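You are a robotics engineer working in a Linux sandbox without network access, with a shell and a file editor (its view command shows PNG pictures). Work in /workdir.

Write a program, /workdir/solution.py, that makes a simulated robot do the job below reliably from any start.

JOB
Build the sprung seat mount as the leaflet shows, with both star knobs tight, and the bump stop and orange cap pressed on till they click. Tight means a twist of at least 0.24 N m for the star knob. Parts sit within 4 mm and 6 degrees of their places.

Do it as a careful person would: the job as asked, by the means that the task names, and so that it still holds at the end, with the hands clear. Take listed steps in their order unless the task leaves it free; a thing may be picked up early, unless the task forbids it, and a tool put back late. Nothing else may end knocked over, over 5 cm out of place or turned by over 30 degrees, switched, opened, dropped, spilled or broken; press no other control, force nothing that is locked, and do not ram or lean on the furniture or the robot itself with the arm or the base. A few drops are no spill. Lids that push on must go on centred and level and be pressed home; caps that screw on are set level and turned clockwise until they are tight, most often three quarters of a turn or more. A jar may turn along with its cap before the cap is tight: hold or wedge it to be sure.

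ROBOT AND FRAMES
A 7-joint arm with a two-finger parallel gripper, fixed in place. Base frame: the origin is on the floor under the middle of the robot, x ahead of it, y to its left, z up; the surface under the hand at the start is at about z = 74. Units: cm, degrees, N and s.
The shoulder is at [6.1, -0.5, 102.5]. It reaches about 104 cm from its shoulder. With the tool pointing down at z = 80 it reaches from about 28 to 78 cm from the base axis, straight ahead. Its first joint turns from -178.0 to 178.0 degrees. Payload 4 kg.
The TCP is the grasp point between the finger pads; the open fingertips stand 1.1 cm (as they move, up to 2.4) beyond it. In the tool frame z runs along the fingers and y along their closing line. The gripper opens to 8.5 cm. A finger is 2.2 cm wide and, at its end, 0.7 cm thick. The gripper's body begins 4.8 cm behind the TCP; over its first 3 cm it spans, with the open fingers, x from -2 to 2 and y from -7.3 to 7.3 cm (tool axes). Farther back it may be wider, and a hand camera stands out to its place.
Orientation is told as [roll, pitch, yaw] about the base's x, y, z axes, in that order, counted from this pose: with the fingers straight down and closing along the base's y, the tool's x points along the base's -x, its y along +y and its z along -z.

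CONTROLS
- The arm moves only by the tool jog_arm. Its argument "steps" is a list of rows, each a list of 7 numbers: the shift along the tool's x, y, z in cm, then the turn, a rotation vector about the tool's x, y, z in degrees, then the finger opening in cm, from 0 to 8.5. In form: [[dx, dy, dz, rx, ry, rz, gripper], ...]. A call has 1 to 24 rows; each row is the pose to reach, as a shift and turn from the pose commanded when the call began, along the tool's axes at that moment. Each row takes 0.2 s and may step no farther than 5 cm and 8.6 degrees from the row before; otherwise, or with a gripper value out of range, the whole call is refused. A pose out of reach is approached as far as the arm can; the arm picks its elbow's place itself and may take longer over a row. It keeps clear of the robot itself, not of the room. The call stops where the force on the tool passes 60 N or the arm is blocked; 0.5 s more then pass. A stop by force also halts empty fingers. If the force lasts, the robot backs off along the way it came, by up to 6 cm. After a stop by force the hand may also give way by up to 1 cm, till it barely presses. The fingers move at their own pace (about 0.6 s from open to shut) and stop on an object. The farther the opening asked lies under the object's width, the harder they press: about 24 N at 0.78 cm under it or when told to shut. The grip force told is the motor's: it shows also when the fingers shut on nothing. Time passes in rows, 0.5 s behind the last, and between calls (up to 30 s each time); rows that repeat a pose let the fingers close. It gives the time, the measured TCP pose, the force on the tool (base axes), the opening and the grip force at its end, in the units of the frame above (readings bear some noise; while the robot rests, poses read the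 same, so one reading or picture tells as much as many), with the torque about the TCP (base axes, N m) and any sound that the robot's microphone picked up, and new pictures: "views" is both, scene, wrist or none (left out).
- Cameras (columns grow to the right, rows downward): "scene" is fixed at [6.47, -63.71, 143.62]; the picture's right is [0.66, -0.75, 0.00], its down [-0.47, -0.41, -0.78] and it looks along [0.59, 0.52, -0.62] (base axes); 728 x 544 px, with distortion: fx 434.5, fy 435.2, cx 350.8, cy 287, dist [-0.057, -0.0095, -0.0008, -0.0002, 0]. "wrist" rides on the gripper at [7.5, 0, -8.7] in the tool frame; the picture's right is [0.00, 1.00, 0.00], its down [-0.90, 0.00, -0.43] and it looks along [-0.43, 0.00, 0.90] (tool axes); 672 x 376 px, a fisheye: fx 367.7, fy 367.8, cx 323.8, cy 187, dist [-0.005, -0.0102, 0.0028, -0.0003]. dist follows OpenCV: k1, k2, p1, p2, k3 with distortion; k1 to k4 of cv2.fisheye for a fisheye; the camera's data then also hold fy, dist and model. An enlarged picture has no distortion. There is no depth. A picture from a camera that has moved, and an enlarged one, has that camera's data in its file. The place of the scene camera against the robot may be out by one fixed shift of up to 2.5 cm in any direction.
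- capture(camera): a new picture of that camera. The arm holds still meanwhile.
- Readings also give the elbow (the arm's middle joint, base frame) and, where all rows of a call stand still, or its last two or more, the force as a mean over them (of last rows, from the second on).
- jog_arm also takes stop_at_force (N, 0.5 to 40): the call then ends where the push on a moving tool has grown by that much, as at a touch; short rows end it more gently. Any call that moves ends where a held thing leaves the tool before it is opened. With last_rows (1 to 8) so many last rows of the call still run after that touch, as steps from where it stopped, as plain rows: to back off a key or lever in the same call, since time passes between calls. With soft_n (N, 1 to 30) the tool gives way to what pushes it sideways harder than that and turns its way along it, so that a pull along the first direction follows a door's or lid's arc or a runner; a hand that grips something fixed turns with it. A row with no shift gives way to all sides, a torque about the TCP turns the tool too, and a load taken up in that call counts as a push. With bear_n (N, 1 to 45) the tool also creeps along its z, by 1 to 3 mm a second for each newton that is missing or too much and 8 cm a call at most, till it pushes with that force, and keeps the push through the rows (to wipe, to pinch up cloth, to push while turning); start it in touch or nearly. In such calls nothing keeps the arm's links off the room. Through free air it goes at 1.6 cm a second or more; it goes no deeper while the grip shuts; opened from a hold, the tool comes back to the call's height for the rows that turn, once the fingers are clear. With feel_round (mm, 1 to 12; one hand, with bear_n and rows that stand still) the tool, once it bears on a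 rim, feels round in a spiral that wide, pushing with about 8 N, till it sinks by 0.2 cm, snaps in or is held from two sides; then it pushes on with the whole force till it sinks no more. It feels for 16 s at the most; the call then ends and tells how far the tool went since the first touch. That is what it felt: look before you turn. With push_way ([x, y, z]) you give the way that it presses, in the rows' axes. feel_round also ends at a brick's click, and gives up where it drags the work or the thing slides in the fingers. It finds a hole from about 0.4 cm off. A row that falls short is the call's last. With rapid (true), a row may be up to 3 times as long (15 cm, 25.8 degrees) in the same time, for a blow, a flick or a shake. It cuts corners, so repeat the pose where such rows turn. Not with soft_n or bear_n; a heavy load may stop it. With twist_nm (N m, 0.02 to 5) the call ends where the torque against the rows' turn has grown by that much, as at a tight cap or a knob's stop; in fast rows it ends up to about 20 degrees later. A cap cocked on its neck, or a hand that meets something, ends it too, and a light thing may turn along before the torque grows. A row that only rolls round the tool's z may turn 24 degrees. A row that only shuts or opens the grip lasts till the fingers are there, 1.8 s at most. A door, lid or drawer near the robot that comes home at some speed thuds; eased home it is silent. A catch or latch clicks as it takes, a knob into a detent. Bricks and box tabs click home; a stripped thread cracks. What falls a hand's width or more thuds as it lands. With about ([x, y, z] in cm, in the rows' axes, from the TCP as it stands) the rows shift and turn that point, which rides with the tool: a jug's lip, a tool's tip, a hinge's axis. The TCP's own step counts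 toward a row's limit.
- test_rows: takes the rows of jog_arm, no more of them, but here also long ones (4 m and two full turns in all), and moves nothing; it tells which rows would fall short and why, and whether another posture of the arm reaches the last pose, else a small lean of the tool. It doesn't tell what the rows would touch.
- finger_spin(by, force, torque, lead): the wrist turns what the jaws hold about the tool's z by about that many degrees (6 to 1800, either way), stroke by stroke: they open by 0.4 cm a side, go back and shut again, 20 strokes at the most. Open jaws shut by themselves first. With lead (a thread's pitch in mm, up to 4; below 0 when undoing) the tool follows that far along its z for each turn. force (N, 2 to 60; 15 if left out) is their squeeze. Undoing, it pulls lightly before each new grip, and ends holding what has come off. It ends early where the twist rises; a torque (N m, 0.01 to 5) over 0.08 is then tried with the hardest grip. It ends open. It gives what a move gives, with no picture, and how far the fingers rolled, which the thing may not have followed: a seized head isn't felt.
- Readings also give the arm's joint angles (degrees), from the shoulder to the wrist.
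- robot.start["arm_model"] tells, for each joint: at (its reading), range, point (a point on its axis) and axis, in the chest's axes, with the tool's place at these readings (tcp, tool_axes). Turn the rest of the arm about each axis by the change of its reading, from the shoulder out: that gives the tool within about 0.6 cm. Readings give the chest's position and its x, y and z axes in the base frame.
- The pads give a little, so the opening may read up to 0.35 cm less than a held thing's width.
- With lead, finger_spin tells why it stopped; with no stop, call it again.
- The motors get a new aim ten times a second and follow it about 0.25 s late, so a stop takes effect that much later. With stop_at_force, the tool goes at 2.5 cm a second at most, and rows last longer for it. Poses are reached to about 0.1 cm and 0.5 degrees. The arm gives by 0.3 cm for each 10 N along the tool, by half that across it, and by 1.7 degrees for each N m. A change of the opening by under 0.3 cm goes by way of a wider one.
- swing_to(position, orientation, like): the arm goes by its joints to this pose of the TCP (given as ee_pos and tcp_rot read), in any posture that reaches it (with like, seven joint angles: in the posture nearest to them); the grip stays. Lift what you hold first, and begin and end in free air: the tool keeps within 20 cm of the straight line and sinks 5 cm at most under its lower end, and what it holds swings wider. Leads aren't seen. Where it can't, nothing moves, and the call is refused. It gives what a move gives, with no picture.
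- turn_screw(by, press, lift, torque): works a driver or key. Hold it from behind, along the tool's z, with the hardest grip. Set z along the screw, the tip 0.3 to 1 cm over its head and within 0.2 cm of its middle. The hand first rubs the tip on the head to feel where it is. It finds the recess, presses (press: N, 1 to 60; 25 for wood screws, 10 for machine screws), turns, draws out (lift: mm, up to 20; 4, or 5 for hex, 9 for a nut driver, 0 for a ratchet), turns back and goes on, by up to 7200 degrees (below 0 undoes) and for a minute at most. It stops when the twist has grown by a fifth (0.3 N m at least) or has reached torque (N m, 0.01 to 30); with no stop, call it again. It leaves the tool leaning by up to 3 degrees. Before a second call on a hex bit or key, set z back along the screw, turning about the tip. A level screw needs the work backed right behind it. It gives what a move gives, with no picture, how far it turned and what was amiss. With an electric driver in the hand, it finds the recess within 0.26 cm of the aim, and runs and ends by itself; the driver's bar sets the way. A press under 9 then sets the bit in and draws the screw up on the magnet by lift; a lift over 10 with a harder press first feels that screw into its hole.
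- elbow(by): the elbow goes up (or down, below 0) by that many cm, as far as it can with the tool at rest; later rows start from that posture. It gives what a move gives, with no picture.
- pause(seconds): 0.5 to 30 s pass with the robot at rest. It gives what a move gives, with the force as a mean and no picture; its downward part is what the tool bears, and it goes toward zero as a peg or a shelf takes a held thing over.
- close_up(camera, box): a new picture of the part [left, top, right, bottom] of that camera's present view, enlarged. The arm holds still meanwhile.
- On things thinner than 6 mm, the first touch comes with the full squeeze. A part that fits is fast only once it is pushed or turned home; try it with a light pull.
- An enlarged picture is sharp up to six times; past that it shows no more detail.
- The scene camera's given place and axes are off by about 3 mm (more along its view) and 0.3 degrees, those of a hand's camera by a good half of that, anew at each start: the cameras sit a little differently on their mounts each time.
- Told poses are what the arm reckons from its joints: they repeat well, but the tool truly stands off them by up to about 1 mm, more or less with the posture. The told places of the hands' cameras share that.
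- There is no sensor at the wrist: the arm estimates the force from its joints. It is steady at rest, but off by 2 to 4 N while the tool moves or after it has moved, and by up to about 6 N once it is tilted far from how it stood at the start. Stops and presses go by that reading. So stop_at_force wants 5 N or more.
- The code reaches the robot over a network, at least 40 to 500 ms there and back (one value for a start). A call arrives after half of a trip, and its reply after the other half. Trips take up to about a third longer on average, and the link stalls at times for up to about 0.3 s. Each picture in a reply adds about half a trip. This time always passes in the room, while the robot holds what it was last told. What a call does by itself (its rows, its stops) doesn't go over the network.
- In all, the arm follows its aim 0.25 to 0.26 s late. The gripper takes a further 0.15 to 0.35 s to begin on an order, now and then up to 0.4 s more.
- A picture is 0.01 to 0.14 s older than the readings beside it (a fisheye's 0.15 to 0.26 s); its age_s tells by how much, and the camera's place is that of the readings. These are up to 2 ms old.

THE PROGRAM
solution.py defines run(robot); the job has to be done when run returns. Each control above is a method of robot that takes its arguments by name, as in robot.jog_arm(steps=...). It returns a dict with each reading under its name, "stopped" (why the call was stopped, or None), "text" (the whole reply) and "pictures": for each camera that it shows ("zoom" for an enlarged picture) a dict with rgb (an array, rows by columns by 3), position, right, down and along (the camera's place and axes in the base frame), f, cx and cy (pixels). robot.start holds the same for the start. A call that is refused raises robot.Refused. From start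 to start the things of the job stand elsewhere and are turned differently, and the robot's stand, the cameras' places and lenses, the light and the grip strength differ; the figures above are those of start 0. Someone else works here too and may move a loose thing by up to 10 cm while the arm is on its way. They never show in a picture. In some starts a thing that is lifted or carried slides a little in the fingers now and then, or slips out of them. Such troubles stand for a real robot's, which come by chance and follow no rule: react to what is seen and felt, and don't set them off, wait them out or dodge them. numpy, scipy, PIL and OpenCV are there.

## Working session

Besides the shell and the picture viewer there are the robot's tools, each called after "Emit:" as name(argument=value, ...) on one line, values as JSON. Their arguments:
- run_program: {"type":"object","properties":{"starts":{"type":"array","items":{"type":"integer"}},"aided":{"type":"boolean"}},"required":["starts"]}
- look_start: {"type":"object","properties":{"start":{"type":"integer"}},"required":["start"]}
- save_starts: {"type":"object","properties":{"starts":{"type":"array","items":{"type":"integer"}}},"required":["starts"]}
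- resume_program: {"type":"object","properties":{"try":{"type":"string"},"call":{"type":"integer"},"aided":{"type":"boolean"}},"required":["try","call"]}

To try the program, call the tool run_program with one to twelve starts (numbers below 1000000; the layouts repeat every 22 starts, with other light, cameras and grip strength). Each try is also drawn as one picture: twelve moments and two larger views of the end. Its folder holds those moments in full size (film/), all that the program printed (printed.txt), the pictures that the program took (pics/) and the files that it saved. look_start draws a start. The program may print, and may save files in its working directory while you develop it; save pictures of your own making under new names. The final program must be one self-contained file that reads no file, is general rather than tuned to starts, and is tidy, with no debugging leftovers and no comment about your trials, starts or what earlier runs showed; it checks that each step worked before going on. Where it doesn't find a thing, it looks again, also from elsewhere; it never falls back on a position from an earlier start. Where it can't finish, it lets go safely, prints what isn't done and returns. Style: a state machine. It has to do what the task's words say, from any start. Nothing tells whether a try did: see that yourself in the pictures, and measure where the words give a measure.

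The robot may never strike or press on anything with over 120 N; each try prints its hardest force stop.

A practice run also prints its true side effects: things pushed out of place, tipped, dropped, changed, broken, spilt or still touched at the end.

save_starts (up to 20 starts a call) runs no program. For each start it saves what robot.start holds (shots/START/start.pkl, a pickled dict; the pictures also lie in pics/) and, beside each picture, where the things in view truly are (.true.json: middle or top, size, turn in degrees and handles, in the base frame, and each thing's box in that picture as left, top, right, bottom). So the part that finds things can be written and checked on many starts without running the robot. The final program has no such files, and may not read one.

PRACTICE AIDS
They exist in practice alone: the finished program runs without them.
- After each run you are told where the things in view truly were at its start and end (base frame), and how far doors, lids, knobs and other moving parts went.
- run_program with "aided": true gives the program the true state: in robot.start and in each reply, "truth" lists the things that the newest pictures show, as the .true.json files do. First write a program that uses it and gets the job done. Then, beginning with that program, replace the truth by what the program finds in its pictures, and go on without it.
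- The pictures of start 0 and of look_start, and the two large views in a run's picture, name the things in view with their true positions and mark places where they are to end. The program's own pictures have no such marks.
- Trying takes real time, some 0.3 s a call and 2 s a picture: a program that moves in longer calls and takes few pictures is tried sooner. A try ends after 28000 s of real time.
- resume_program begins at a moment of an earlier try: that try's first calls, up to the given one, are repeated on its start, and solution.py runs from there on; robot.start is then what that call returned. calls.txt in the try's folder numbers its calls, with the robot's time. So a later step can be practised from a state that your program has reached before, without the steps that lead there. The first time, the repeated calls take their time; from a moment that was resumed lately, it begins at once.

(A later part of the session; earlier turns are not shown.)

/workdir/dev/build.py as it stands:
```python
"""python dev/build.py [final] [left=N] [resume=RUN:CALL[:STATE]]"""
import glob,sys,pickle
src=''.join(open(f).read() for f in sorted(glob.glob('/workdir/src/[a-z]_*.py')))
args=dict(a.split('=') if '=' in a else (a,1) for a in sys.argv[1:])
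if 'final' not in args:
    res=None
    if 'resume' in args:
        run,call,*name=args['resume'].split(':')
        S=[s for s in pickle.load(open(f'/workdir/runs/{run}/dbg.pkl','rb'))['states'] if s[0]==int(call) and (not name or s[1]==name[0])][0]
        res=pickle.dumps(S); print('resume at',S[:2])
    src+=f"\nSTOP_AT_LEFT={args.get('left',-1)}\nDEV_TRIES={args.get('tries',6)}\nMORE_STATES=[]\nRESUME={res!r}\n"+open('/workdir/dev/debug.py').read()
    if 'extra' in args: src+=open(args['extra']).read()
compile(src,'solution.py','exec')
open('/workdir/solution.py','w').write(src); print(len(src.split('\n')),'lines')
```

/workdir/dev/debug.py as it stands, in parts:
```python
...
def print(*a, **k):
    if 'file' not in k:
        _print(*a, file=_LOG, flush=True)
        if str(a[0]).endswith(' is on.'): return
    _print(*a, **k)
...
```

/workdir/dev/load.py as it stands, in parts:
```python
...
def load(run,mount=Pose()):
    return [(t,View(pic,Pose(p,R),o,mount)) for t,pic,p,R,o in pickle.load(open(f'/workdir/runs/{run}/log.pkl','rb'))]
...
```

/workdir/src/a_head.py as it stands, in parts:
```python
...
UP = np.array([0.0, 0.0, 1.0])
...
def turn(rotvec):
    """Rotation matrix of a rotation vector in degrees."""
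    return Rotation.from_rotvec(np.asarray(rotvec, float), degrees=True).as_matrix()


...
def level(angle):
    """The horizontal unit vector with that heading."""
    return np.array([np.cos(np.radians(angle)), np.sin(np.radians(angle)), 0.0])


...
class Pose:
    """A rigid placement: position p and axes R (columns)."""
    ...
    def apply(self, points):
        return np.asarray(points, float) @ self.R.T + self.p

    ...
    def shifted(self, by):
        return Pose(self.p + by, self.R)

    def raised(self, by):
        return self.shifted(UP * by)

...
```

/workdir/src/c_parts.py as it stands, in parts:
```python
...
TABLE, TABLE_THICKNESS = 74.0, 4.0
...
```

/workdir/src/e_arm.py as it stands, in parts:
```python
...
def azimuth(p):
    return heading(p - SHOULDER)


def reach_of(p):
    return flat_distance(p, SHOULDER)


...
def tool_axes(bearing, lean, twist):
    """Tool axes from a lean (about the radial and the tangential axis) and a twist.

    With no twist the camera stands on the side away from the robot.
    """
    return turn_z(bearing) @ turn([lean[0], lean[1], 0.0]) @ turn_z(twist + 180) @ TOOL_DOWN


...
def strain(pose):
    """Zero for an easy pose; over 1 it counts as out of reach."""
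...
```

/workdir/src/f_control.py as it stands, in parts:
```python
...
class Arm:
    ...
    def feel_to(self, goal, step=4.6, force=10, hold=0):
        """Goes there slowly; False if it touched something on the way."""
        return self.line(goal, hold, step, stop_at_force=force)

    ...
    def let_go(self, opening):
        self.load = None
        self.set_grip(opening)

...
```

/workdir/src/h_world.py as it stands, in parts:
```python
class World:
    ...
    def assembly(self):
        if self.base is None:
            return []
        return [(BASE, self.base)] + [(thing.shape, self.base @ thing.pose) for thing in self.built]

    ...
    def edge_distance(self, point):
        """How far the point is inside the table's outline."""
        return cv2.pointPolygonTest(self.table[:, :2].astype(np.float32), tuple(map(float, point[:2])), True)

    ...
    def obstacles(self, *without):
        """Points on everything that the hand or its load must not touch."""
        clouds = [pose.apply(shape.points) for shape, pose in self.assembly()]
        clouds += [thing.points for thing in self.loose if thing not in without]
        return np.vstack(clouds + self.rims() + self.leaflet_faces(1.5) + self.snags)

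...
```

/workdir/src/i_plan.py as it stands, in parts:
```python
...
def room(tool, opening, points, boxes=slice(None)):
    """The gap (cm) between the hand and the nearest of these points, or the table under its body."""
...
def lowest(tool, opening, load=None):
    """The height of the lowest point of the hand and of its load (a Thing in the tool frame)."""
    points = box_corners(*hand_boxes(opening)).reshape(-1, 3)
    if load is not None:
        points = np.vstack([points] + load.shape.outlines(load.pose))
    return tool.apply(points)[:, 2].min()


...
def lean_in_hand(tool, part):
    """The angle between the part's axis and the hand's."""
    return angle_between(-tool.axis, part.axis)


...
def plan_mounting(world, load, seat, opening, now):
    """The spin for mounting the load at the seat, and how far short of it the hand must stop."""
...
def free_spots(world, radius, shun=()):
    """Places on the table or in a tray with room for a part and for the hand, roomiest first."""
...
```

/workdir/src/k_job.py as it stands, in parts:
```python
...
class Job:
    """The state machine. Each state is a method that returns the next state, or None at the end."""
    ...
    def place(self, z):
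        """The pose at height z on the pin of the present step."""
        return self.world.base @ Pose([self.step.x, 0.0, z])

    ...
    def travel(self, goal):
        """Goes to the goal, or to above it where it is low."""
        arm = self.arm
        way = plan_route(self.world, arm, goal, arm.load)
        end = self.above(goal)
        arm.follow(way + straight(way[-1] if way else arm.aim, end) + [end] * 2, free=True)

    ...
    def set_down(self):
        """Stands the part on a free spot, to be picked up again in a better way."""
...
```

Emit:
run_program(starts=[4,6,8,9,10,12,17])

```text
start 4: the program ran to its end; ended at 1031 s after 465 calls; force stops 0; side effects: none; picture: runs/024_start4/film.png
truly, at the start (base frame, cm): mount base middle [52.3, 26.8, 80.1], turned -40.0 degrees; spring seat middle [14.6, 54.9, 74.9], turned 33.0 degrees; coil spring middle [40.4, 63.7, 77.5], turned -65.0 degrees; guide bush middle [26.3, 18.2, 74.9], turned -60.0 degrees; rebound buffer middle [75.4, 2.4, 75.1], turned 134.0 degrees; spring seat middle [25.9, 37.6, 75.3], turned -50.0 degrees; coil spring middle [56.6, 45.1, 77.5], turned 134.0 degrees; guide bush middle [34.3, 48.7, 75.3], turned 79.0 degrees; rebound buffer middle [68.5, -11.8, 75.1], turned 30.0 degrees; bridge plate middle [44.6, 17.9, 78.0], turned 135.0 degrees; bearing race middle [81.2, -16.3, 74.4], turned -11.0 degrees; ball cage middle [78.1, 21.6, 74.4], turned 169.0 degrees; seat flange middle [68.3, 7.2, 75.4], turned 67.0 degrees; star knob middle [80.3, 5.1, 75.8], turned -119.0 degrees; star knob middle [59.8, -12.2, 75.5], turned 35.0 degrees; bump stop middle [45.1, 55.7, 76.0], turned -30.0 degrees
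truly, at the end (base frame, cm): mount base middle [52.3, 26.9, 80.1], turned -40.0 degrees; spring seat middle [58.5, 21.8, 75.7], turned -22.0 degrees; guide bush middle [46.2, 31.9, 82.5], turned -56.0 degrees; rebound buffer middle [46.1, 31.9, 84.6], turned 164.0 degrees; spring seat middle [46.1, 32.0, 75.7], turned -70.0 degrees; coil spring middle [46.1, 32.1, 79.1], turned 124.0 degrees; rebound buffer middle [58.5, 21.7, 84.7], turned 65.0 degrees; bridge plate middle [52.4, 26.8, 86.0], turned 141.0 degrees; seat flange middle [52.4, 26.8, 86.7], turned 83.0 degrees; star knob middle [58.5, 21.8, 86.8], turned 46.0 degrees; star knob middle [46.2, 32.0, 86.7], turned 129.0 degrees; bump stop middle [52.3, 26.9, 76.8], turned -40.0 degrees; pivot cap middle [52.4, 26.8, 88.6], turned 13.0 degrees; plate rest middle [40.7, 20.2, 74.7], turned -35.0 degrees; leaflet middle [74.6, 49.5, 87.3], turned -38.0 degrees; kitting tray middle [28.6, 42.8, 74.7], turned -45.0 degrees
#293 STOP it turns too hard, or the strokes slip, at about 0.27 N m
#404 STOP stopped in row 3: the held thing left the tool; the commanded pose is now the measured one
The seat flange slipped out of the fingers.
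The seat mount is built.
calls 465 pics 132 t 1031 real 1920 cpu 57 MB 356

start 6: the program ran to its end; ended at 1025 s after 450 calls; force stops 0; side effects: none; picture: runs/024_start6/film.png
truly, at the start (base frame, cm): mount base middle [50.2, -9.5, 80.1], turned 90.0 degrees; spring seat middle [27.4, 12.0, 74.9], turned -25.0 degrees; coil spring middle [44.5, 28.1, 77.9], turned 116.0 degrees; guide bush middle [62.4, 3.1, 74.9], turned -45.0 degrees; rebound buffer middle [28.0, -38.3, 74.7], turned -88.0 degrees; spring seat middle [33.0, 24.5, 75.3], turned 25.0 degrees; coil spring middle [55.8, 40.0, 77.5], turned 54.0 degrees; guide bush middle [62.7, 25.2, 75.1], turned -90.0 degrees; rebound buffer middle [47.2, -36.1, 75.1], turned 121.0 degrees; bridge plate middle [28.2, -8.9, 76.6], turned -91.0 degrees; bearing race middle [54.4, -36.9, 74.8], turned 89.0 degrees; ball cage middle [35.7, -20.3, 74.4], turned 3.0 degrees; seat flange middle [68.3, -39.8, 75.0], turned -37.0 degrees; star knob middle [28.0, -52.2, 75.4], turned -129.0 degrees; star knob middle [51.8, -46.2, 75.8], turned 159.0 degrees; bump stop middle [62.9, -13.0, 76.0], turned -78.0 degrees
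truly, at the end (base frame, cm): mount base middle [50.2, -9.5, 80.1], turned 91.0 degrees; spring seat middle [50.2, -1.5, 75.7], turned -56.0 degrees; coil spring middle [50.3, -1.6, 79.1], turned 73.0 degrees; rebound buffer middle [50.1, -1.5, 84.7], turned -12.0 degrees; spring seat middle [50.3, -17.5, 75.7], turned -35.0 degrees; coil spring middle [50.4, -17.6, 79.1], turned -13.0 degrees; guide bush middle [50.3, -17.5, 82.5], turned -133.0 degrees; rebound buffer middle [50.3, -17.5, 84.6], turned 137.0 degrees; bridge plate middle [50.2, -9.5, 86.0], turned -89.0 degrees; seat flange middle [50.2, -9.6, 86.7], turned -17.0 degrees; star knob middle [50.1, -1.5, 86.8], turned 31.0 degrees; star knob middle [50.3, -17.5, 86.7], turned -18.0 degrees; bump stop middle [50.2, -9.5, 76.8], turned -76.0 degrees; pivot cap middle [50.2, -9.5, 88.6], turned 125.0 degrees; plate rest middle [39.8, -9.7, 74.7], turned -87.0 degrees; leaflet middle [83.1, -8.0, 87.3], turned -85.0 degrees
The bridge plate slipped out of the fingers.
The seat mount is built.
calls 450 pics 129 t 1025 real 1778 cpu 57 MB 338

start 8: the program ran to its end; ended at 1135 s after 455 calls; force stops 0; side effects: none; picture: runs/024_start8/film.png
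truly, at the start (base frame, cm): mount base middle [51.9, 32.7, 80.1], turned -177.0 degrees; spring seat middle [33.6, 39.7, 75.3], turned -111.0 degrees; coil spring middle [10.1, 42.6, 77.9], turned -48.0 degrees; guide bush middle [20.3, 26.6, 75.1], turned 141.0 degrees; rebound buffer middle [60.6, -3.4, 75.1], turned -104.0 degrees; spring seat middle [18.4, 66.4, 74.9], turned 62.0 degrees; coil spring middle [20.6, 49.5, 77.9], turned 173.0 degrees; guide bush middle [40.5, 68.4, 74.9], turned -86.0 degrees; rebound buffer middle [63.9, -9.1, 75.1], turned 137.0 degrees; bridge plate middle [31.6, 16.3, 77.4], turned -57.0 degrees; bearing race middle [57.7, -11.6, 74.4], turned 155.0 degrees; ball cage middle [88.2, -0.7, 74.4], turned 21.0 degrees; seat flange middle [71.3, 6.2, 75.4], turned 40.0 degrees; star knob middle [88.5, 9.4, 75.4], turned 57.0 degrees; star knob middle [56.4, 14.3, 75.4], turned -57.0 degrees; bump stop middle [35.7, 51.8, 76.4], turned 42.0 degrees
truly, at the end (base frame, cm): mount base middle [51.9, 32.7, 80.1], turned -177.0 degrees; spring seat middle [59.8, 33.1, 75.7], turned -136.0 degrees; coil spring middle [59.9, 33.1, 79.1], turned -96.0 degrees; rebound buffer middle [43.9, 32.4, 84.7], turned -61.0 degrees; spring seat middle [43.8, 32.3, 75.7], turned 18.0 degrees; coil spring middle [43.9, 32.4, 79.1], turned 136.0 degrees; guide bush middle [43.9, 32.4, 82.5], turned -110.0 degrees; rebound buffer middle [59.8, 33.1, 84.6], turned 179.0 degrees; bridge plate middle [51.9, 32.8, 86.0], turned 3.0 degrees; seat flange middle [52.0, 32.8, 86.7], turned 67.0 degrees; star knob middle [43.9, 32.3, 86.8], turned -107.0 degrees; star knob middle [59.9, 33.1, 86.7], turned 77.0 degrees; bump stop middle [51.9, 32.7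, 76.8], turned 23.0 degrees; pivot cap middle [51.9, 32.8, 88.6], turned -138.0 degrees; leaflet middle [76.9, 44.8, 87.3], turned -46.0 degrees; plate rest middle [34.7, 22.0, 74.7], turned -59.0 degrees
#297 STOP it turns too hard, or the strokes slip, at about 0.50 N m
#314 set_down star knob
The seat mount is built.
calls 455 pics 129 t 1135 real 1967 cpu 56 MB 375

start 9: the program ran to its end; ended at 964 s after 436 calls; force stops 0; side effects: none; picture: runs/024_start9/film.png
truly, at the start (base frame, cm): mount base middle [43.7, 36.8, 80.1], turned -49.0 degrees; spring seat middle [15.3, 51.6, 75.3], turned -143.0 degrees; coil spring middle [7.8, 45.3, 77.5], turned -165.0 degrees; guide bush middle [52.7, 44.7, 74.9], turned -23.0 degrees; rebound buffer middle [78.4, -3.8, 74.7], turned 66.0 degrees; spring seat middle [31.0, 63.3, 75.3], turned 38.0 degrees; coil spring middle [44.4, 56.3, 77.5], turned 164.0 degrees; guide bush middle [18.0, 72.1, 75.3], turned 180.0 degrees; rebound buffer middle [73.6, 2.4, 74.7], turned -77.0 degrees; bridge plate middle [32.9, 26.4, 78.0], turned -28.0 degrees; bearing race middle [59.2, 8.4, 74.8], turned -122.0 degrees; ball cage middle [41.0, 18.8, 74.4], turned -136.0 degrees; seat flange middle [68.0, 23.5, 75.4], turned 123.0 degrees; star knob middle [79.0, 20.4, 75.8], turned 159.0 degrees; star knob middle [71.1, 12.7, 75.8], turned -69.0 degrees; bump stop middle [23.5, 40.4, 76.0], turned 37.0 degrees
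truly, at the end (base frame, cm): mount base middle [43.7, 36.8, 80.1], turned -49.0 degrees; spring seat middle [38.5, 42.9, 75.7], turned -161.0 degrees; coil spring middle [38.4, 43.0, 79.1], turned 160.0 degrees; guide bush middle [38.4, 42.8, 82.5], turned -14.0 degrees; rebound buffer middle [49.0, 30.8, 84.6], turned 105.0 degrees; spring seat middle [49.0, 30.8, 75.7], turned 7.0 degrees; rebound buffer middle [38.5, 42.9, 84.7], turned -27.0 degrees; bridge plate middle [43.7, 36.8, 86.0], turned -49.0 degrees; seat flange middle [43.8, 36.9, 86.7], turned 148.0 degrees; star knob middle [48.9, 30.7, 86.7], turned -75.0 degrees; star knob middle [38.5, 42.8, 86.8], turned 127.0 degrees; pivot cap middle [43.7, 36.8, 88.6], turned 101.0 degrees; plate rest middle [32.9, 26.4, 74.7], turned -28.0 degrees; leaflet middle [63.0, 67.5, 87.3], turned -36.0 degrees; kitting tray middle [63.9, 16.0, 74.7], turned -46.0 degrees
#330 STOP it turns too hard, or the strokes slip, at about 0.39 N m
The seat mount is built.
calls 436 pics 125 t 964 real 1785 cpu 53 MB 368

start 10: the program ran to its end; ended at 1149 s after 455 calls; force stops 0; side effects: none; picture: runs/024_start10/film.png
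truly, at the start (base frame, cm): mount base middle [47.2, 45.2, 80.1], turned 96.0 degrees; spring seat middle [19.5, 36.3, 74.9], turned 151.0 degrees; coil spring middle [1.0, 70.4, 77.5], turned 93.0 degrees; guide bush middle [9.2, 45.2, 75.1], turned -27.0 degrees; rebound buffer middle [65.5, 10.8, 75.1], turned 114.0 degrees; spring seat middle [9.3, 58.1, 75.3], turned -19.0 degrees; coil spring middle [36.3, 75.0, 77.5], turned -86.0 degrees; guide bush middle [19.8, 75.2, 75.3], turned -63.0 degrees; rebound buffer middle [41.0, 26.8, 74.7], turned 13.0 degrees; bridge plate middle [29.2, 39.5, 78.0], turned 132.0 degrees; bearing race middle [50.8, 13.8, 74.8], turned -1.0 degrees; ball cage middle [70.3, 22.9, 74.8], turned -119.0 degrees; seat flange middle [62.2, 27.6, 75.4], turned -45.0 degrees; star knob middle [77.6, 20.5, 75.8], turned -50.0 degrees; star knob middle [73.8, 8.3, 75.4], turned 152.0 degrees; bump stop middle [25.4, 62.9, 76.4], turned 116.0 degrees
truly, at the end (base frame, cm): mount base middle [47.1, 45.2, 80.1], turned 96.0 degrees; spring seat middle [46.3, 53.2, 75.7], turned 130.0 degrees; coil spring middle [46.4, 53.2, 79.1], turned 61.0 degrees; rebound buffer middle [48.0, 37.2, 84.7], turned 151.0 degrees; spring seat middle [48.0, 37.3, 75.7], turned -60.0 degrees; coil spring middle [48.0, 37.3, 79.1], turned -111.0 degrees; guide bush middle [48.0, 37.2, 82.5], turned -55.0 degrees; bridge plate middle [47.2, 45.3, 86.0], turned 96.0 degrees; seat flange middle [47.2, 45.4, 86.7], turned -23.0 degrees; star knob middle [48.0, 37.3, 86.8], turned 126.0 degrees; star knob middle [46.3, 53.2, 86.7], turned -5.0 degrees; bump stop middle [47.1, 45.2, 76.8], turned 91.0 degrees; pivot cap middle [47.2, 45.3, 88.6], turned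 116.0 degrees; leaflet middle [66.3, 60.5, 87.3], turned -43.0 degrees; plate rest middle [31.8, 31.8, 74.7], turned -45.0 degrees; kitting tray middle [60.5, 18.0, 74.7], turned -45.0 degrees
The seat flange slipped out of the fingers.
The seat mount is built.
calls 455 pics 130 t 1149 real 2000 cpu 59 MB 359

start 12: the program ran to its end; ended at 1023 s after 476 calls; force stops 0; side effects: none; picture: runs/024_start12/film.png
truly, at the start (base frame, cm): mount base middle [44.8, 28.8, 80.1], turned -51.0 degrees; spring seat middle [21.6, 49.2, 75.3], turned -129.0 degrees; coil spring middle [8.4, 50.5, 77.9], turned -95.0 degrees; guide bush middle [35.6, 62.7, 74.9], turned 139.0 degrees; rebound buffer middle [80.0, -1.5, 74.7], turned -57.0 degrees; spring seat middle [48.3, 43.2, 74.9], turned 24.0 degrees; coil spring middle [12.1, 41.2, 77.9], turned -43.0 degrees; guide bush middle [9.3, 63.3, 75.1], turned -170.0 degrees; rebound buffer middle [69.5, -1.6, 75.1], turned -177.0 degrees; bridge plate middle [40.5, 11.1, 78.0], turned 142.0 degrees; bearing race middle [58.6, 39.0, 74.4], turned 140.0 degrees; ball cage middle [61.2, 9.1, 74.8], turned -11.0 degrees; seat flange middle [70.4, 12.5, 75.4], turned -137.0 degrees; star knob middle [60.5, -13.5, 75.4], turned -19.0 degrees; star knob middle [86.9, 10.9, 75.4], turned -68.0 degrees; bump stop middle [19.3, 65.9, 76.4], turned 97.0 degrees
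truly, at the end (base frame, cm): mount base middle [44.8, 28.8, 80.1], turned -51.0 degrees; spring seat middle [39.8, 35.1, 75.7], turned -147.0 degrees; coil spring middle [49.7, 22.8, 79.1], turned -153.0 degrees; rebound buffer middle [39.7, 35.0, 84.6], turned -7.0 degrees; spring seat middle [49.8, 22.7, 75.7], turned 15.0 degrees; coil spring middle [39.8, 35.0, 79.1], turned -75.0 degrees; guide bush middle [39.8, 35.1, 82.5], turned 152.0 degrees; rebound buffer middle [49.8, 22.7, 84.7], turned -153.0 degrees; bridge plate middle [44.8, 28.9, 86.0], turned 129.0 degrees; seat flange middle [44.8, 28.9, 86.7], turned -106.0 degrees; star knob middle [39.8, 35.1, 86.7], turned -154.0 degrees; star knob middle [49.8, 22.6, 86.8], turned 122.0 degrees; pivot cap middle [44.8, 28.9, 88.6], turned -65.0 degrees; plate rest middle [35.3, 21.2, 74.7], turned -45.0 degrees; kitting tray middle [64.0, 7.5, 74.7], turned -45.0 degrees; leaflet middle [62.2, 62.1, 87.3], turned -44.0 degrees
#301 STOP it turns too hard, or the strokes slip, at about 0.51 N m
#318 set_down star knob
#443 set_down orange cap
The seat mount is built.
calls 476 pics 137 t 1023 real 1840 cpu 58 MB 357

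start 17: the program ran to its end; ended at 1040 s after 466 calls; force stops 0; side effects: none; picture: runs/024_start17/film.png
truly, at the start (base frame, cm): mount base middle [52.6, -10.0, 80.1], turned -82.0 degrees; spring seat middle [35.1, 10.2, 75.3], turned -4.0 degrees; coil spring middle [65.0, 13.0, 77.5], turned 94.0 degrees; guide bush middle [50.2, 17.4, 75.3], turned -73.0 degrees; rebound buffer middle [33.0, -22.8, 74.7], turned 94.0 degrees; spring seat middle [32.9, 19.2, 75.3], turned -5.0 degrees; coil spring middle [65.1, -1.6, 77.5], turned 42.0 degrees; guide bush middle [43.2, 10.1, 75.3], turned -76.0 degrees; rebound buffer middle [26.6, -32.8, 74.7], turned 87.0 degrees; bridge plate middle [30.0, -5.1, 77.9], turned 134.0 degrees; bearing race middle [32.8, -59.4, 74.4], turned -15.0 degrees; ball cage middle [39.7, -22.2, 74.4], turned 169.0 degrees; seat flange middle [52.9, -36.8, 75.4], turned -111.0 degrees; star knob middle [27.3, -50.4, 75.4], turned -25.0 degrees; star knob middle [37.6, -50.5, 75.8], turned -166.0 degrees; bump stop middle [52.5, 25.3, 76.4], turned 151.0 degrees
truly, at the end (base frame, cm): mount base middle [52.6, -10.0, 80.1], turned -82.0 degrees; spring seat middle [51.5, -2.1, 75.7], turned -23.0 degrees; coil spring middle [53.7, -18.0, 79.1], turned 58.0 degrees; rebound buffer middle [51.5, -2.2, 84.6], turned 135.0 degrees; spring seat middle [53.7, -17.9, 75.7], turned -66.0 degrees; coil spring middle [51.5, -2.1, 79.1], turned 40.0 degrees; guide bush middle [51.4, -2.1, 82.5], turned -97.0 degrees; rebound buffer middle [53.7, -17.9, 84.7], turned 125.0 degrees; bridge plate middle [52.6, -10.0, 86.0], turned 98.0 degrees; seat flange middle [52.7, -10.0, 86.7], turned -85.0 degrees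; star knob middle [53.6, -17.9, 86.8], turned 138.0 degrees; star knob middle [51.5, -2.1, 86.7], turned -36.0 degrees; bump stop middle [52.6, -10.0, 76.8], turned 99.0 degrees; pivot cap middle [52.6, -10.0, 88.6], turned 37.0 degrees; plate rest middle [33.5, -10.6, 74.7], turned -58.0 degrees; leaflet middle [81.4, -2.8, 87.3], turned -85.0 degrees
#293 STOP it turns too hard, or the strokes slip, at about 0.49 N m
The ball cage slipped out of the fingers.
The ball cage slipped out of the fingers.
The seat mount is built.
calls 466 pics 133 t 1040 real 1831 cpu 52 MB 343
```

```bash
cd /workdir; for s in 4 6 10 17; do echo "=========== $s"; grep -v "cpu\|fit_base\|picture" runs/024_start$s/log.txt | grep -B9 -A16 "slipped out" | cut -c1-175; done
```

```text
=========== 4
   #400 t942 close_on<<module> p[68.34  7.2  81.26] F[-0.2  1.3 -0.2] op5.05 g0 q3 -0 q7 5
   #401 t944 feel_to<sink p[68.32  7.27 77.25] F[ 1.   1.7 -0.8] op5.05 g0 q3 -0 q7 5
   #402 t945 set_grip<close_on p[68.31  7.28 77.22] F[ 0.4  2.9 -0.3] op3.21 g21 q3 -0 q7 5
   - seat flange [68.3  7.2 75.4] t0 s2.07 d39
== lift #402 seat flange try 1
   #403 t947 feel_to<lift p[68.32  7.2  79.82] F[-1.8  1.  -3.9] op3.21 g21 q3 -0 q7 5
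   #404 t949 rise<lift p[68.32  7.25 93.66] F[-0.9  3.  -2.4] op2.13 g0 q3 -0 q7 5 stopped in row 3: the held thing left the tool; the commanded pose is now the measured one
#404 STOP stopped in row 3: the held thing left the tool; the commanded pose is now the measured one
   #405 t950 check_load<rise p[68.3   7.24 93.61] F[-1.   2.8 -2.8] op2.13 g0 q3 -0 q7 5
The seat flange slipped out of the fingers.
== after_loss #405 seat flange try 1
   #406 t952 set_grip<after_loss p[68.31  7.24 93.7 ] F[-0.8  1.9 -2.6] op4.13 g0 q3 -0 q7 5
   #407 t952 rise<after_loss p[68.29  7.23 93.7 ] F[-0.4  1.2 -2.5] op4.13 g0 q3 -0 q7 5
   #408 t955 after_loss<<module> p[68.29  7.23 93.69] F[-1.3  2.  -2.6] op4.13 g0 q3 -0 q7 5
   #409 t957 travel<look p[65.26  6.9  99.05] F[-0.9  1.3 -0.7] op4.13 g0 q3 1 q7 0
   + seat flange [68.8  7.2 75.4] t0 s1.78 d12
== choose #410 seat flange try 1
== find #410 seat flange try 2
   #411 t959 travel<look p[65.81  6.88 92.65] F[ 0.1  1.6 -0.8] op4.13 g0 q3 0 q7 0
   plan_grasp seat flange [68.8  7.2 75.3] t0 s2.09 d40 -> [ 6.56 63.19 77.24 -0.12  0.14  4.59] op 5.0 w 3.2 cost 0.01
   - seat flange [68.8  7.2 75.4] t0 s1.78 d12
   + seat flange [68.8  7.2 75.3] t0 s2.09 d40
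== approach #413 seat flange try 2
   #414 t962 travel<approach p[68.77  7.21 92.38] F[ 0.2  1.3 -0.8] op6.05 g0 q3 -0 q7 4
   #415 t967 feel_to<approach p[68.8   7.21 81.22] F[-0.6  1.2 -0.5] op6.05 g0 q3 -0 q7 4
== close_on #416 seat flange try 2
=========== 6
== close_on #195 bridge plate try 1
   #196 t335 close_on<<module> p[28.37 -8.91 85.24] F[-0.2  1.   2. ] op3.41 g0 q3 -12 q7 6
   #197 t338 feel_to<sink p[28.33 -8.95 78.28] F[-2.7 -0.2  2.2] op3.41 g0 q3 -7 q7 2
   #198 t340 set_grip<close_on p[28.34 -8.95 78.27] F[-2.7  0.   1.9] op1.61 g39 q3 -7 q7 2
   - bridge plate [28.2 -9.  76.6] t0 s1.81 d26
== lift #198 bridge plate try 1
   #199 t341 feel_to<lift p[28.35 -8.96 80.75] F[-1.3 -1.2 -5.8] op1.61 g39 q3 -9 q7 3
   #200 t343 rise<lift p[28.37 -8.96 92.66] F[-2.2  0.3  1.2] op0.65 g0 q3 -12 q7 11
   #201 t344 check_load<rise p[28.38 -8.98 92.57] F[-1.8 -0.6  1.6] op0.65 g0 q3 -12 q7 11
The bridge plate slipped out of the fingers.
== after_loss #201 bridge plate try 1
   #202 t345 set_grip<after_loss p[28.38 -8.98 92.58] F[-1.9 -0.6  1.4] op2.64 g0 q3 -12 q7 11
   #203 t346 rise<after_loss p[28.39 -8.98 92.58] F[-1.9 -0.7  1.6] op2.64 g0 q3 -12 q7 11
   #204 t349 after_loss<<module> p[28.39 -8.98 92.58] F[-1.6 -1.3  1.5] op2.64 g0 q3 -12 q7 11
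   #205 t352 travel<look p[ 28.14 -18.51  97.35] F[-0.3  1.6  0.8] op2.64 g0 q3 -12 q7 118
   - orange cap [ 49.  -29.4  75.2] t0 s1.75 d3
   + bridge plate [28.  -9.  76.5] t0 s1.73 d12
   + orange cap [ 49.1 -29.3  75.2] t0 s1.64 d4
== choose #206 bridge plate try 1
== find #206 bridge plate try 2
   #207 t355 travel<look p[ 28.97 -12.64  92.36] F[-2.  -1.   0.8] op2.64 g0 q3 -16 q7 91
   plan_grasp bridge plate [28.1 -9.1 76.5] t0 s1.72 d25 -> [-22.1   24.08  78.2   -4.05  11.47  19.34] op 3.4 w 1.6 cost 0.86
   - bridge plate [28.  -9.  76.5] t0 s1.73 d12
   + bridge plate [28.1 -9.1 76.5] t0 s1.72 d25
== approach #209 bridge plate try 2
   #210 t360 travel<approach p[28.29 -9.06 90.25] F[-0.7 -1.1  2. ] op6.05 g0 q3 -7 q7 11
=========== 10
   #389 t1040 feel_to<approach p[62.16 27.66 81.1 ] F[ 2.9 -1.2  0.4] op6.0 g0 q3 -6 q7 1
== close_on #390 seat flange try 1
   #391 t1042 close_on<<module> p[62.17 27.66 81.13] F[ 3.  -1.4  0.6] op4.99 g0 q3 -6 q7 1
   #392 t1044 feel_to<sink p[62.14 27.74 77.02] F[ 0.2 -1.9 -0.5] op4.99 g0 q3 -6 q7 1
   #393 t1046 set_grip<close_on p[62.19 27.75 77.19] F[ 0.2 -1.5  0.6] op3.07 g30 q3 -6 q7 1
   - seat flange [62.2 27.7 75.2] t0 s2.08 d39
== lift #393 seat flange try 1
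   #394 t1048 feel_to<lift p[62.17 27.71 79.64] F[1.8 0.3 0. ] op2.21 g0 q3 -6 q7 1
   #395 t1049 check_load<feel_to p[62.15 27.7  79.57] F[ 1.9  0.2 -0. ] op2.21 g0 q3 -6 q7 1
The seat flange slipped out of the fingers.
== after_loss #395 seat flange try 1
   #396 t1051 set_grip<after_loss p[62.15 27.7  79.58] F[1.8 0.1 0.2] op4.2 g0 q3 -6 q7 1
   #397 t1053 rise<after_loss p[62.13 27.71 92.64] F[ 0.1 -1.6 -0.5] op4.2 g0 q3 -6 q7 2
   #398 t1056 after_loss<<module> p[62.13 27.7  92.64] F[ 0.2 -1.6 -0.5] op4.2 g0 q3 -6 q7 2
   #399 t1059 travel<look p[59.45 26.34 99.04] F[ 0.5 -0.7  0.3] op4.2 g0 q3 -5 q7 -2
   + seat flange [62.2 27.7 75.4] t0 s1.77 d11
== choose #400 seat flange try 1
== find #400 seat flange try 2
   #401 t1062 travel<look p[59.44 26.39 92.77] F[ 1.4 -1.3  0.4] op4.2 g0 q3 -5 q7 -2
   plan_grasp seat flange [62.2 27.7 75.2] t0 s2.10 d39 -> [26.23 62.62 77.09 -0.    0.14 -4.24] op 5.0 w 3.2 cost 0.01
   - seat flange [62.2 27.7 75.4] t0 s1.77 d11
   + seat flange [62.2 27.7 75.2] t0 s2.10 d39
== approach #403 seat flange try 2
   #404 t1065 travel<approach p[62.19 27.67 92.4 ] F[ 0.7 -0.7  0. ] op6.0 g0 q3 -4 q7 -6
   #405 t1071 feel_to<approach p[62.19 27.66 81.07] F[ 0.2 -1.1 -0.8] op6.0 g0 q3 -4 q7 -6
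== close_on #406 seat flange try 2
=========== 17
   #363 t894 feel_to<approach p[ 39.73 -22.17  80.28] F[-1.   1.4 -0.6] op6.61 g0 q3 19 q7 -30
== close_on #364 ball cage try 1
   #365 t895 close_on<<module> p[ 39.74 -22.17  80.3 ] F[-0.9  1.5 -0.3] op6.61 g0 q3 19 q7 -30
   #366 t897 feel_to<sink p[ 39.76 -22.15  76.27] F[-0.8 -0.1  0.3] op6.61 g0 q3 16 q7 -27
   #367 t898 set_grip<close_on p[ 39.77 -22.15  76.28] F[-0.8 -0.2  0.3] op4.72 g38 q3 16 q7 -27
   - ball cage [ 39.7 -22.1  74.4] t0 s1.86 d51
== lift #367 ball cage try 1
   #368 t900 feel_to<lift p[ 39.71 -22.16  78.8 ] F[ 0.2 -0.1 -0.4] op3.71 g0 q3 18 q7 -29
   #369 t901 check_load<feel_to p[ 39.7  -22.16  78.77] F[ 0.1 -0.1 -0.6] op3.71 g0 q3 18 q7 -29
The ball cage slipped out of the fingers.
== after_loss #369 ball cage try 1
   #370 t902 set_grip<after_loss p[ 39.7  -22.16  78.77] F[ 0.1 -0.3 -0.8] op5.71 g0 q3 18 q7 -29
   #371 t904 rise<after_loss p[ 39.78 -22.19  92.7 ] F[ 0.   1.8 -0.9] op5.71 g0 q3 25 q7 -37
   #372 t906 after_loss<<module> p[ 39.78 -22.18  92.65] F[-0.1  2.  -1. ] op5.71 g0 q3 25 q7 -37
   #373 t908 travel<look p[ 39.1  -19.26  98.97] F[-0.8  0.8  0.5] op5.71 g0 q3 25 q7 -41
   + ball cage [ 39.8 -22.1  74.4] t0 s1.73 d11
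== choose #374 ball cage try 1
== find #374 ball cage try 2
   #375 t910 travel<look p[ 39.17 -19.17  92.52] F[-0.8  0.7 -0.8] op5.71 g0 q3 24 q7 -38
   plan_grasp ball cage [ 39.7 -22.1  74.4] t0 s1.85 d51 -> [-33.25  40.34  76.28   0.25   0.27 -48.24] op 6.5 w 4.75 cost 0.40
   - ball cage [ 39.8 -22.1  74.4] t0 s1.73 d11
   + ball cage [ 39.7 -22.1  74.4] t0 s1.85 d51
== approach #377 ball cage try 2
   #378 t913 travel<approach p[ 39.68 -22.08  92.38] F[ 0.3  1.2 -0.2] op6.61 g0 q3 24 q7 -37
   #379 t918 feel_to<approach p[ 39.78 -22.12  80.27] F[-0.7  0.1 -0.4] op6.61 g0 q3 19 q7 -30
== close_on #380 ball cage try 2
   #381 t920 close_on<<module> p[ 39.8  -22.12  80.29] F[-0.8  0.1 -0.3] op6.61 g0 q3 19 q7 -30
   #382 t922 feel_to<sink p[ 39.75 -22.14  76.24] F[ 0.1  0.6 -0.3] op6.61 g0 q3 16 q7 -27
   #383 t923 set_grip<close_on p[ 39.76 -22.11  76.26] F[-0.1  0.6 -0.4] op4.65 g37 q3 16 q7 -28
   - ball cage [ 39.7 -22.1  74.4] t0 s1.85 d51
== lift #383 ball cage try 2
   #384 t925 feel_to<lift p[ 39.75 -22.1   78.73] F[ 0.1  1.  -2.1] op4.65 g36 q3 18 q7 -29
   #385 t926 rise<lift p[ 39.7  -22.13  92.9 ] F[-0.6  0.4 -1.8] op3.71 g0 q3 25 q7 -37
   #386 t928 check_load<rise p[ 39.71 -22.14  92.89] F[-0.5  0.2 -1.7] op3.71 g0 q3 25 q7 -37
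The ball cage slipped out of the fingers.
== after_loss #386 ball cage try 2
   #387 t929 set_grip<after_loss p[ 39.7  -22.14  92.89] F[-0.4  0.4 -1.8] op5.71 g0 q3 25 q7 -37
   #388 t930 rise<after_loss p[ 39.7  -22.14  92.89] F[-0.4  0.4 -1.8] op5.71 g0 q3 25 q7 -37
   #389 t933 after_loss<<module> p[ 39.7  -22.14  92.89] F[-0.4  0.4 -1.9] op5.71 g0 q3 25 q7 -37
   #390 t934 travel<look p[ 39.11 -19.16  98.99] F[-0.2  0.3 -0. ] op5.71 g0 q3 25 q7 -41
   + ball cage [ 40.  -22.1  74.4] t0 s1.73 d11
== choose #391 ball cage try 2
== find #391 ball cage try 3
   #392 t936 travel<look p[ 39.36 -19.2   92.54] F[ 0.7  0.6 -1.8] op5.71 g0 q3 24 q7 -38
   plan_grasp ball cage [ 40.  -22.1  74.4] t0 s1.84 d52 -> [-33.04  40.56  76.25   0.23   0.24 -49.27] op 6.5 w 4.75 cost 0.40
   - ball cage [ 40.  -22.1  74.4] t0 s1.73 d11
   + ball cage [ 40.  -22.1  74.4] t0 s1.84 d52
== approach #394 ball cage try 3
   #395 t939 travel<approach p[ 40.07 -22.1   92.4 ] F[ 0.1  1.2 -0.6] op6.61 g0 q3 25 q7 -37
   #396 t945 feel_to<approach p[ 40.05 -22.04  80.26] F[-1.3  0.7 -0.6] op6.61 g0 q3 19 q7 -30
== close_on #397 ball cage try 3
```

```bash
cd /workdir; cat > dev/sabotage.py <<'EOF'

# ---- DEV: parts are let fall on purpose, to practise the recovery
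_rng = np.random.default_rng()
_all_steps = leaflet_steps
def leaflet_steps():
    first = {}
    for s in _all_steps(): first.setdefault(s.kind.name, s)
    steps = [first[n] for n in SAB_ORDER]
    for s in steps: s.dropped = False
    return steps
_carry = Job.carry
def _sab_carry(self):
    arm, step, world = self.arm, self.step, self.world
    if not step.dropped:
        step.dropped = True
        p = self.last_seen.copy(); tilt = _rng.uniform(*SAB_TILT); h = _rng.uniform(*SAB_HEIGHT)
        if world.edge_distance(p) < 12 or reach_of(p) > 68 or reach_of(p) < 40 or room(Pose(p + UP * 8, tool_axes(0, (0, 0), 0)), 8, np.vstack([q.apply(s.points) for s, q in world.assembly()])) < 3:
            spots = free_spots(world, 3.0, [(world.base.p, 16.0)]); p = spots[_rng.integers(min(len(spots), 12))]
        for _ in range(200):
            R = turn(level(_rng.uniform(0, 360)) * tilt) @ tool_axes(azimuth(p), (0, 0), _rng.uniform(-90, 90))
            tool = Pose(p, R); tool = tool.shifted((p - (tool @ arm.load.pose).p) * [1, 1, 0]); tool = tool.raised(TABLE + h - lowest(tool, 8.5, arm.load))
            if strain(tool) < 0.7 and room(tool, 8.5, world.obstacles()) > 1: break
            h += 0.04
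        print(f'#{_CALLS[0]} DROP {step.kind.name} tilt {tilt:.0f} h {h:.1f}')
        self.travel(tool); arm.feel_to(tool); arm.let_go(8.5)
        return self.after_loss
    if step.kind.name in SAB_FAKE:
        lean = lean_in_hand(Pose(), arm.load.pose)
        if lean > arm.load.kind.most_lean + 4 or plan_mounting(world, arm.load, self.place(step.z), arm.opening, arm.aim) is None: return self.set_down
        print(f'#{_CALLS[0]} HELD {step.kind.name} lean {lean:.0f}')
        self.set_down(); self.steps.pop(0); self.last_seen = None
        return self.choose
    return _carry(self)
Job.carry = _sab_carry
SAB_TILT, SAB_HEIGHT = (30, 55), (2.5, 7)
SAB_FAKE = ('star knob', 'orange cap', 'rebound buffer', 'bearing race', 'ball cage', 'seat flange')
SAB_ORDER = ['spring seat', 'bump stop', 'coil spring', 'guide bush', 'star knob']
EOF
python dev/build.py tries=9 extra=dev/sabotage.py
```

```text
2398 lines
```

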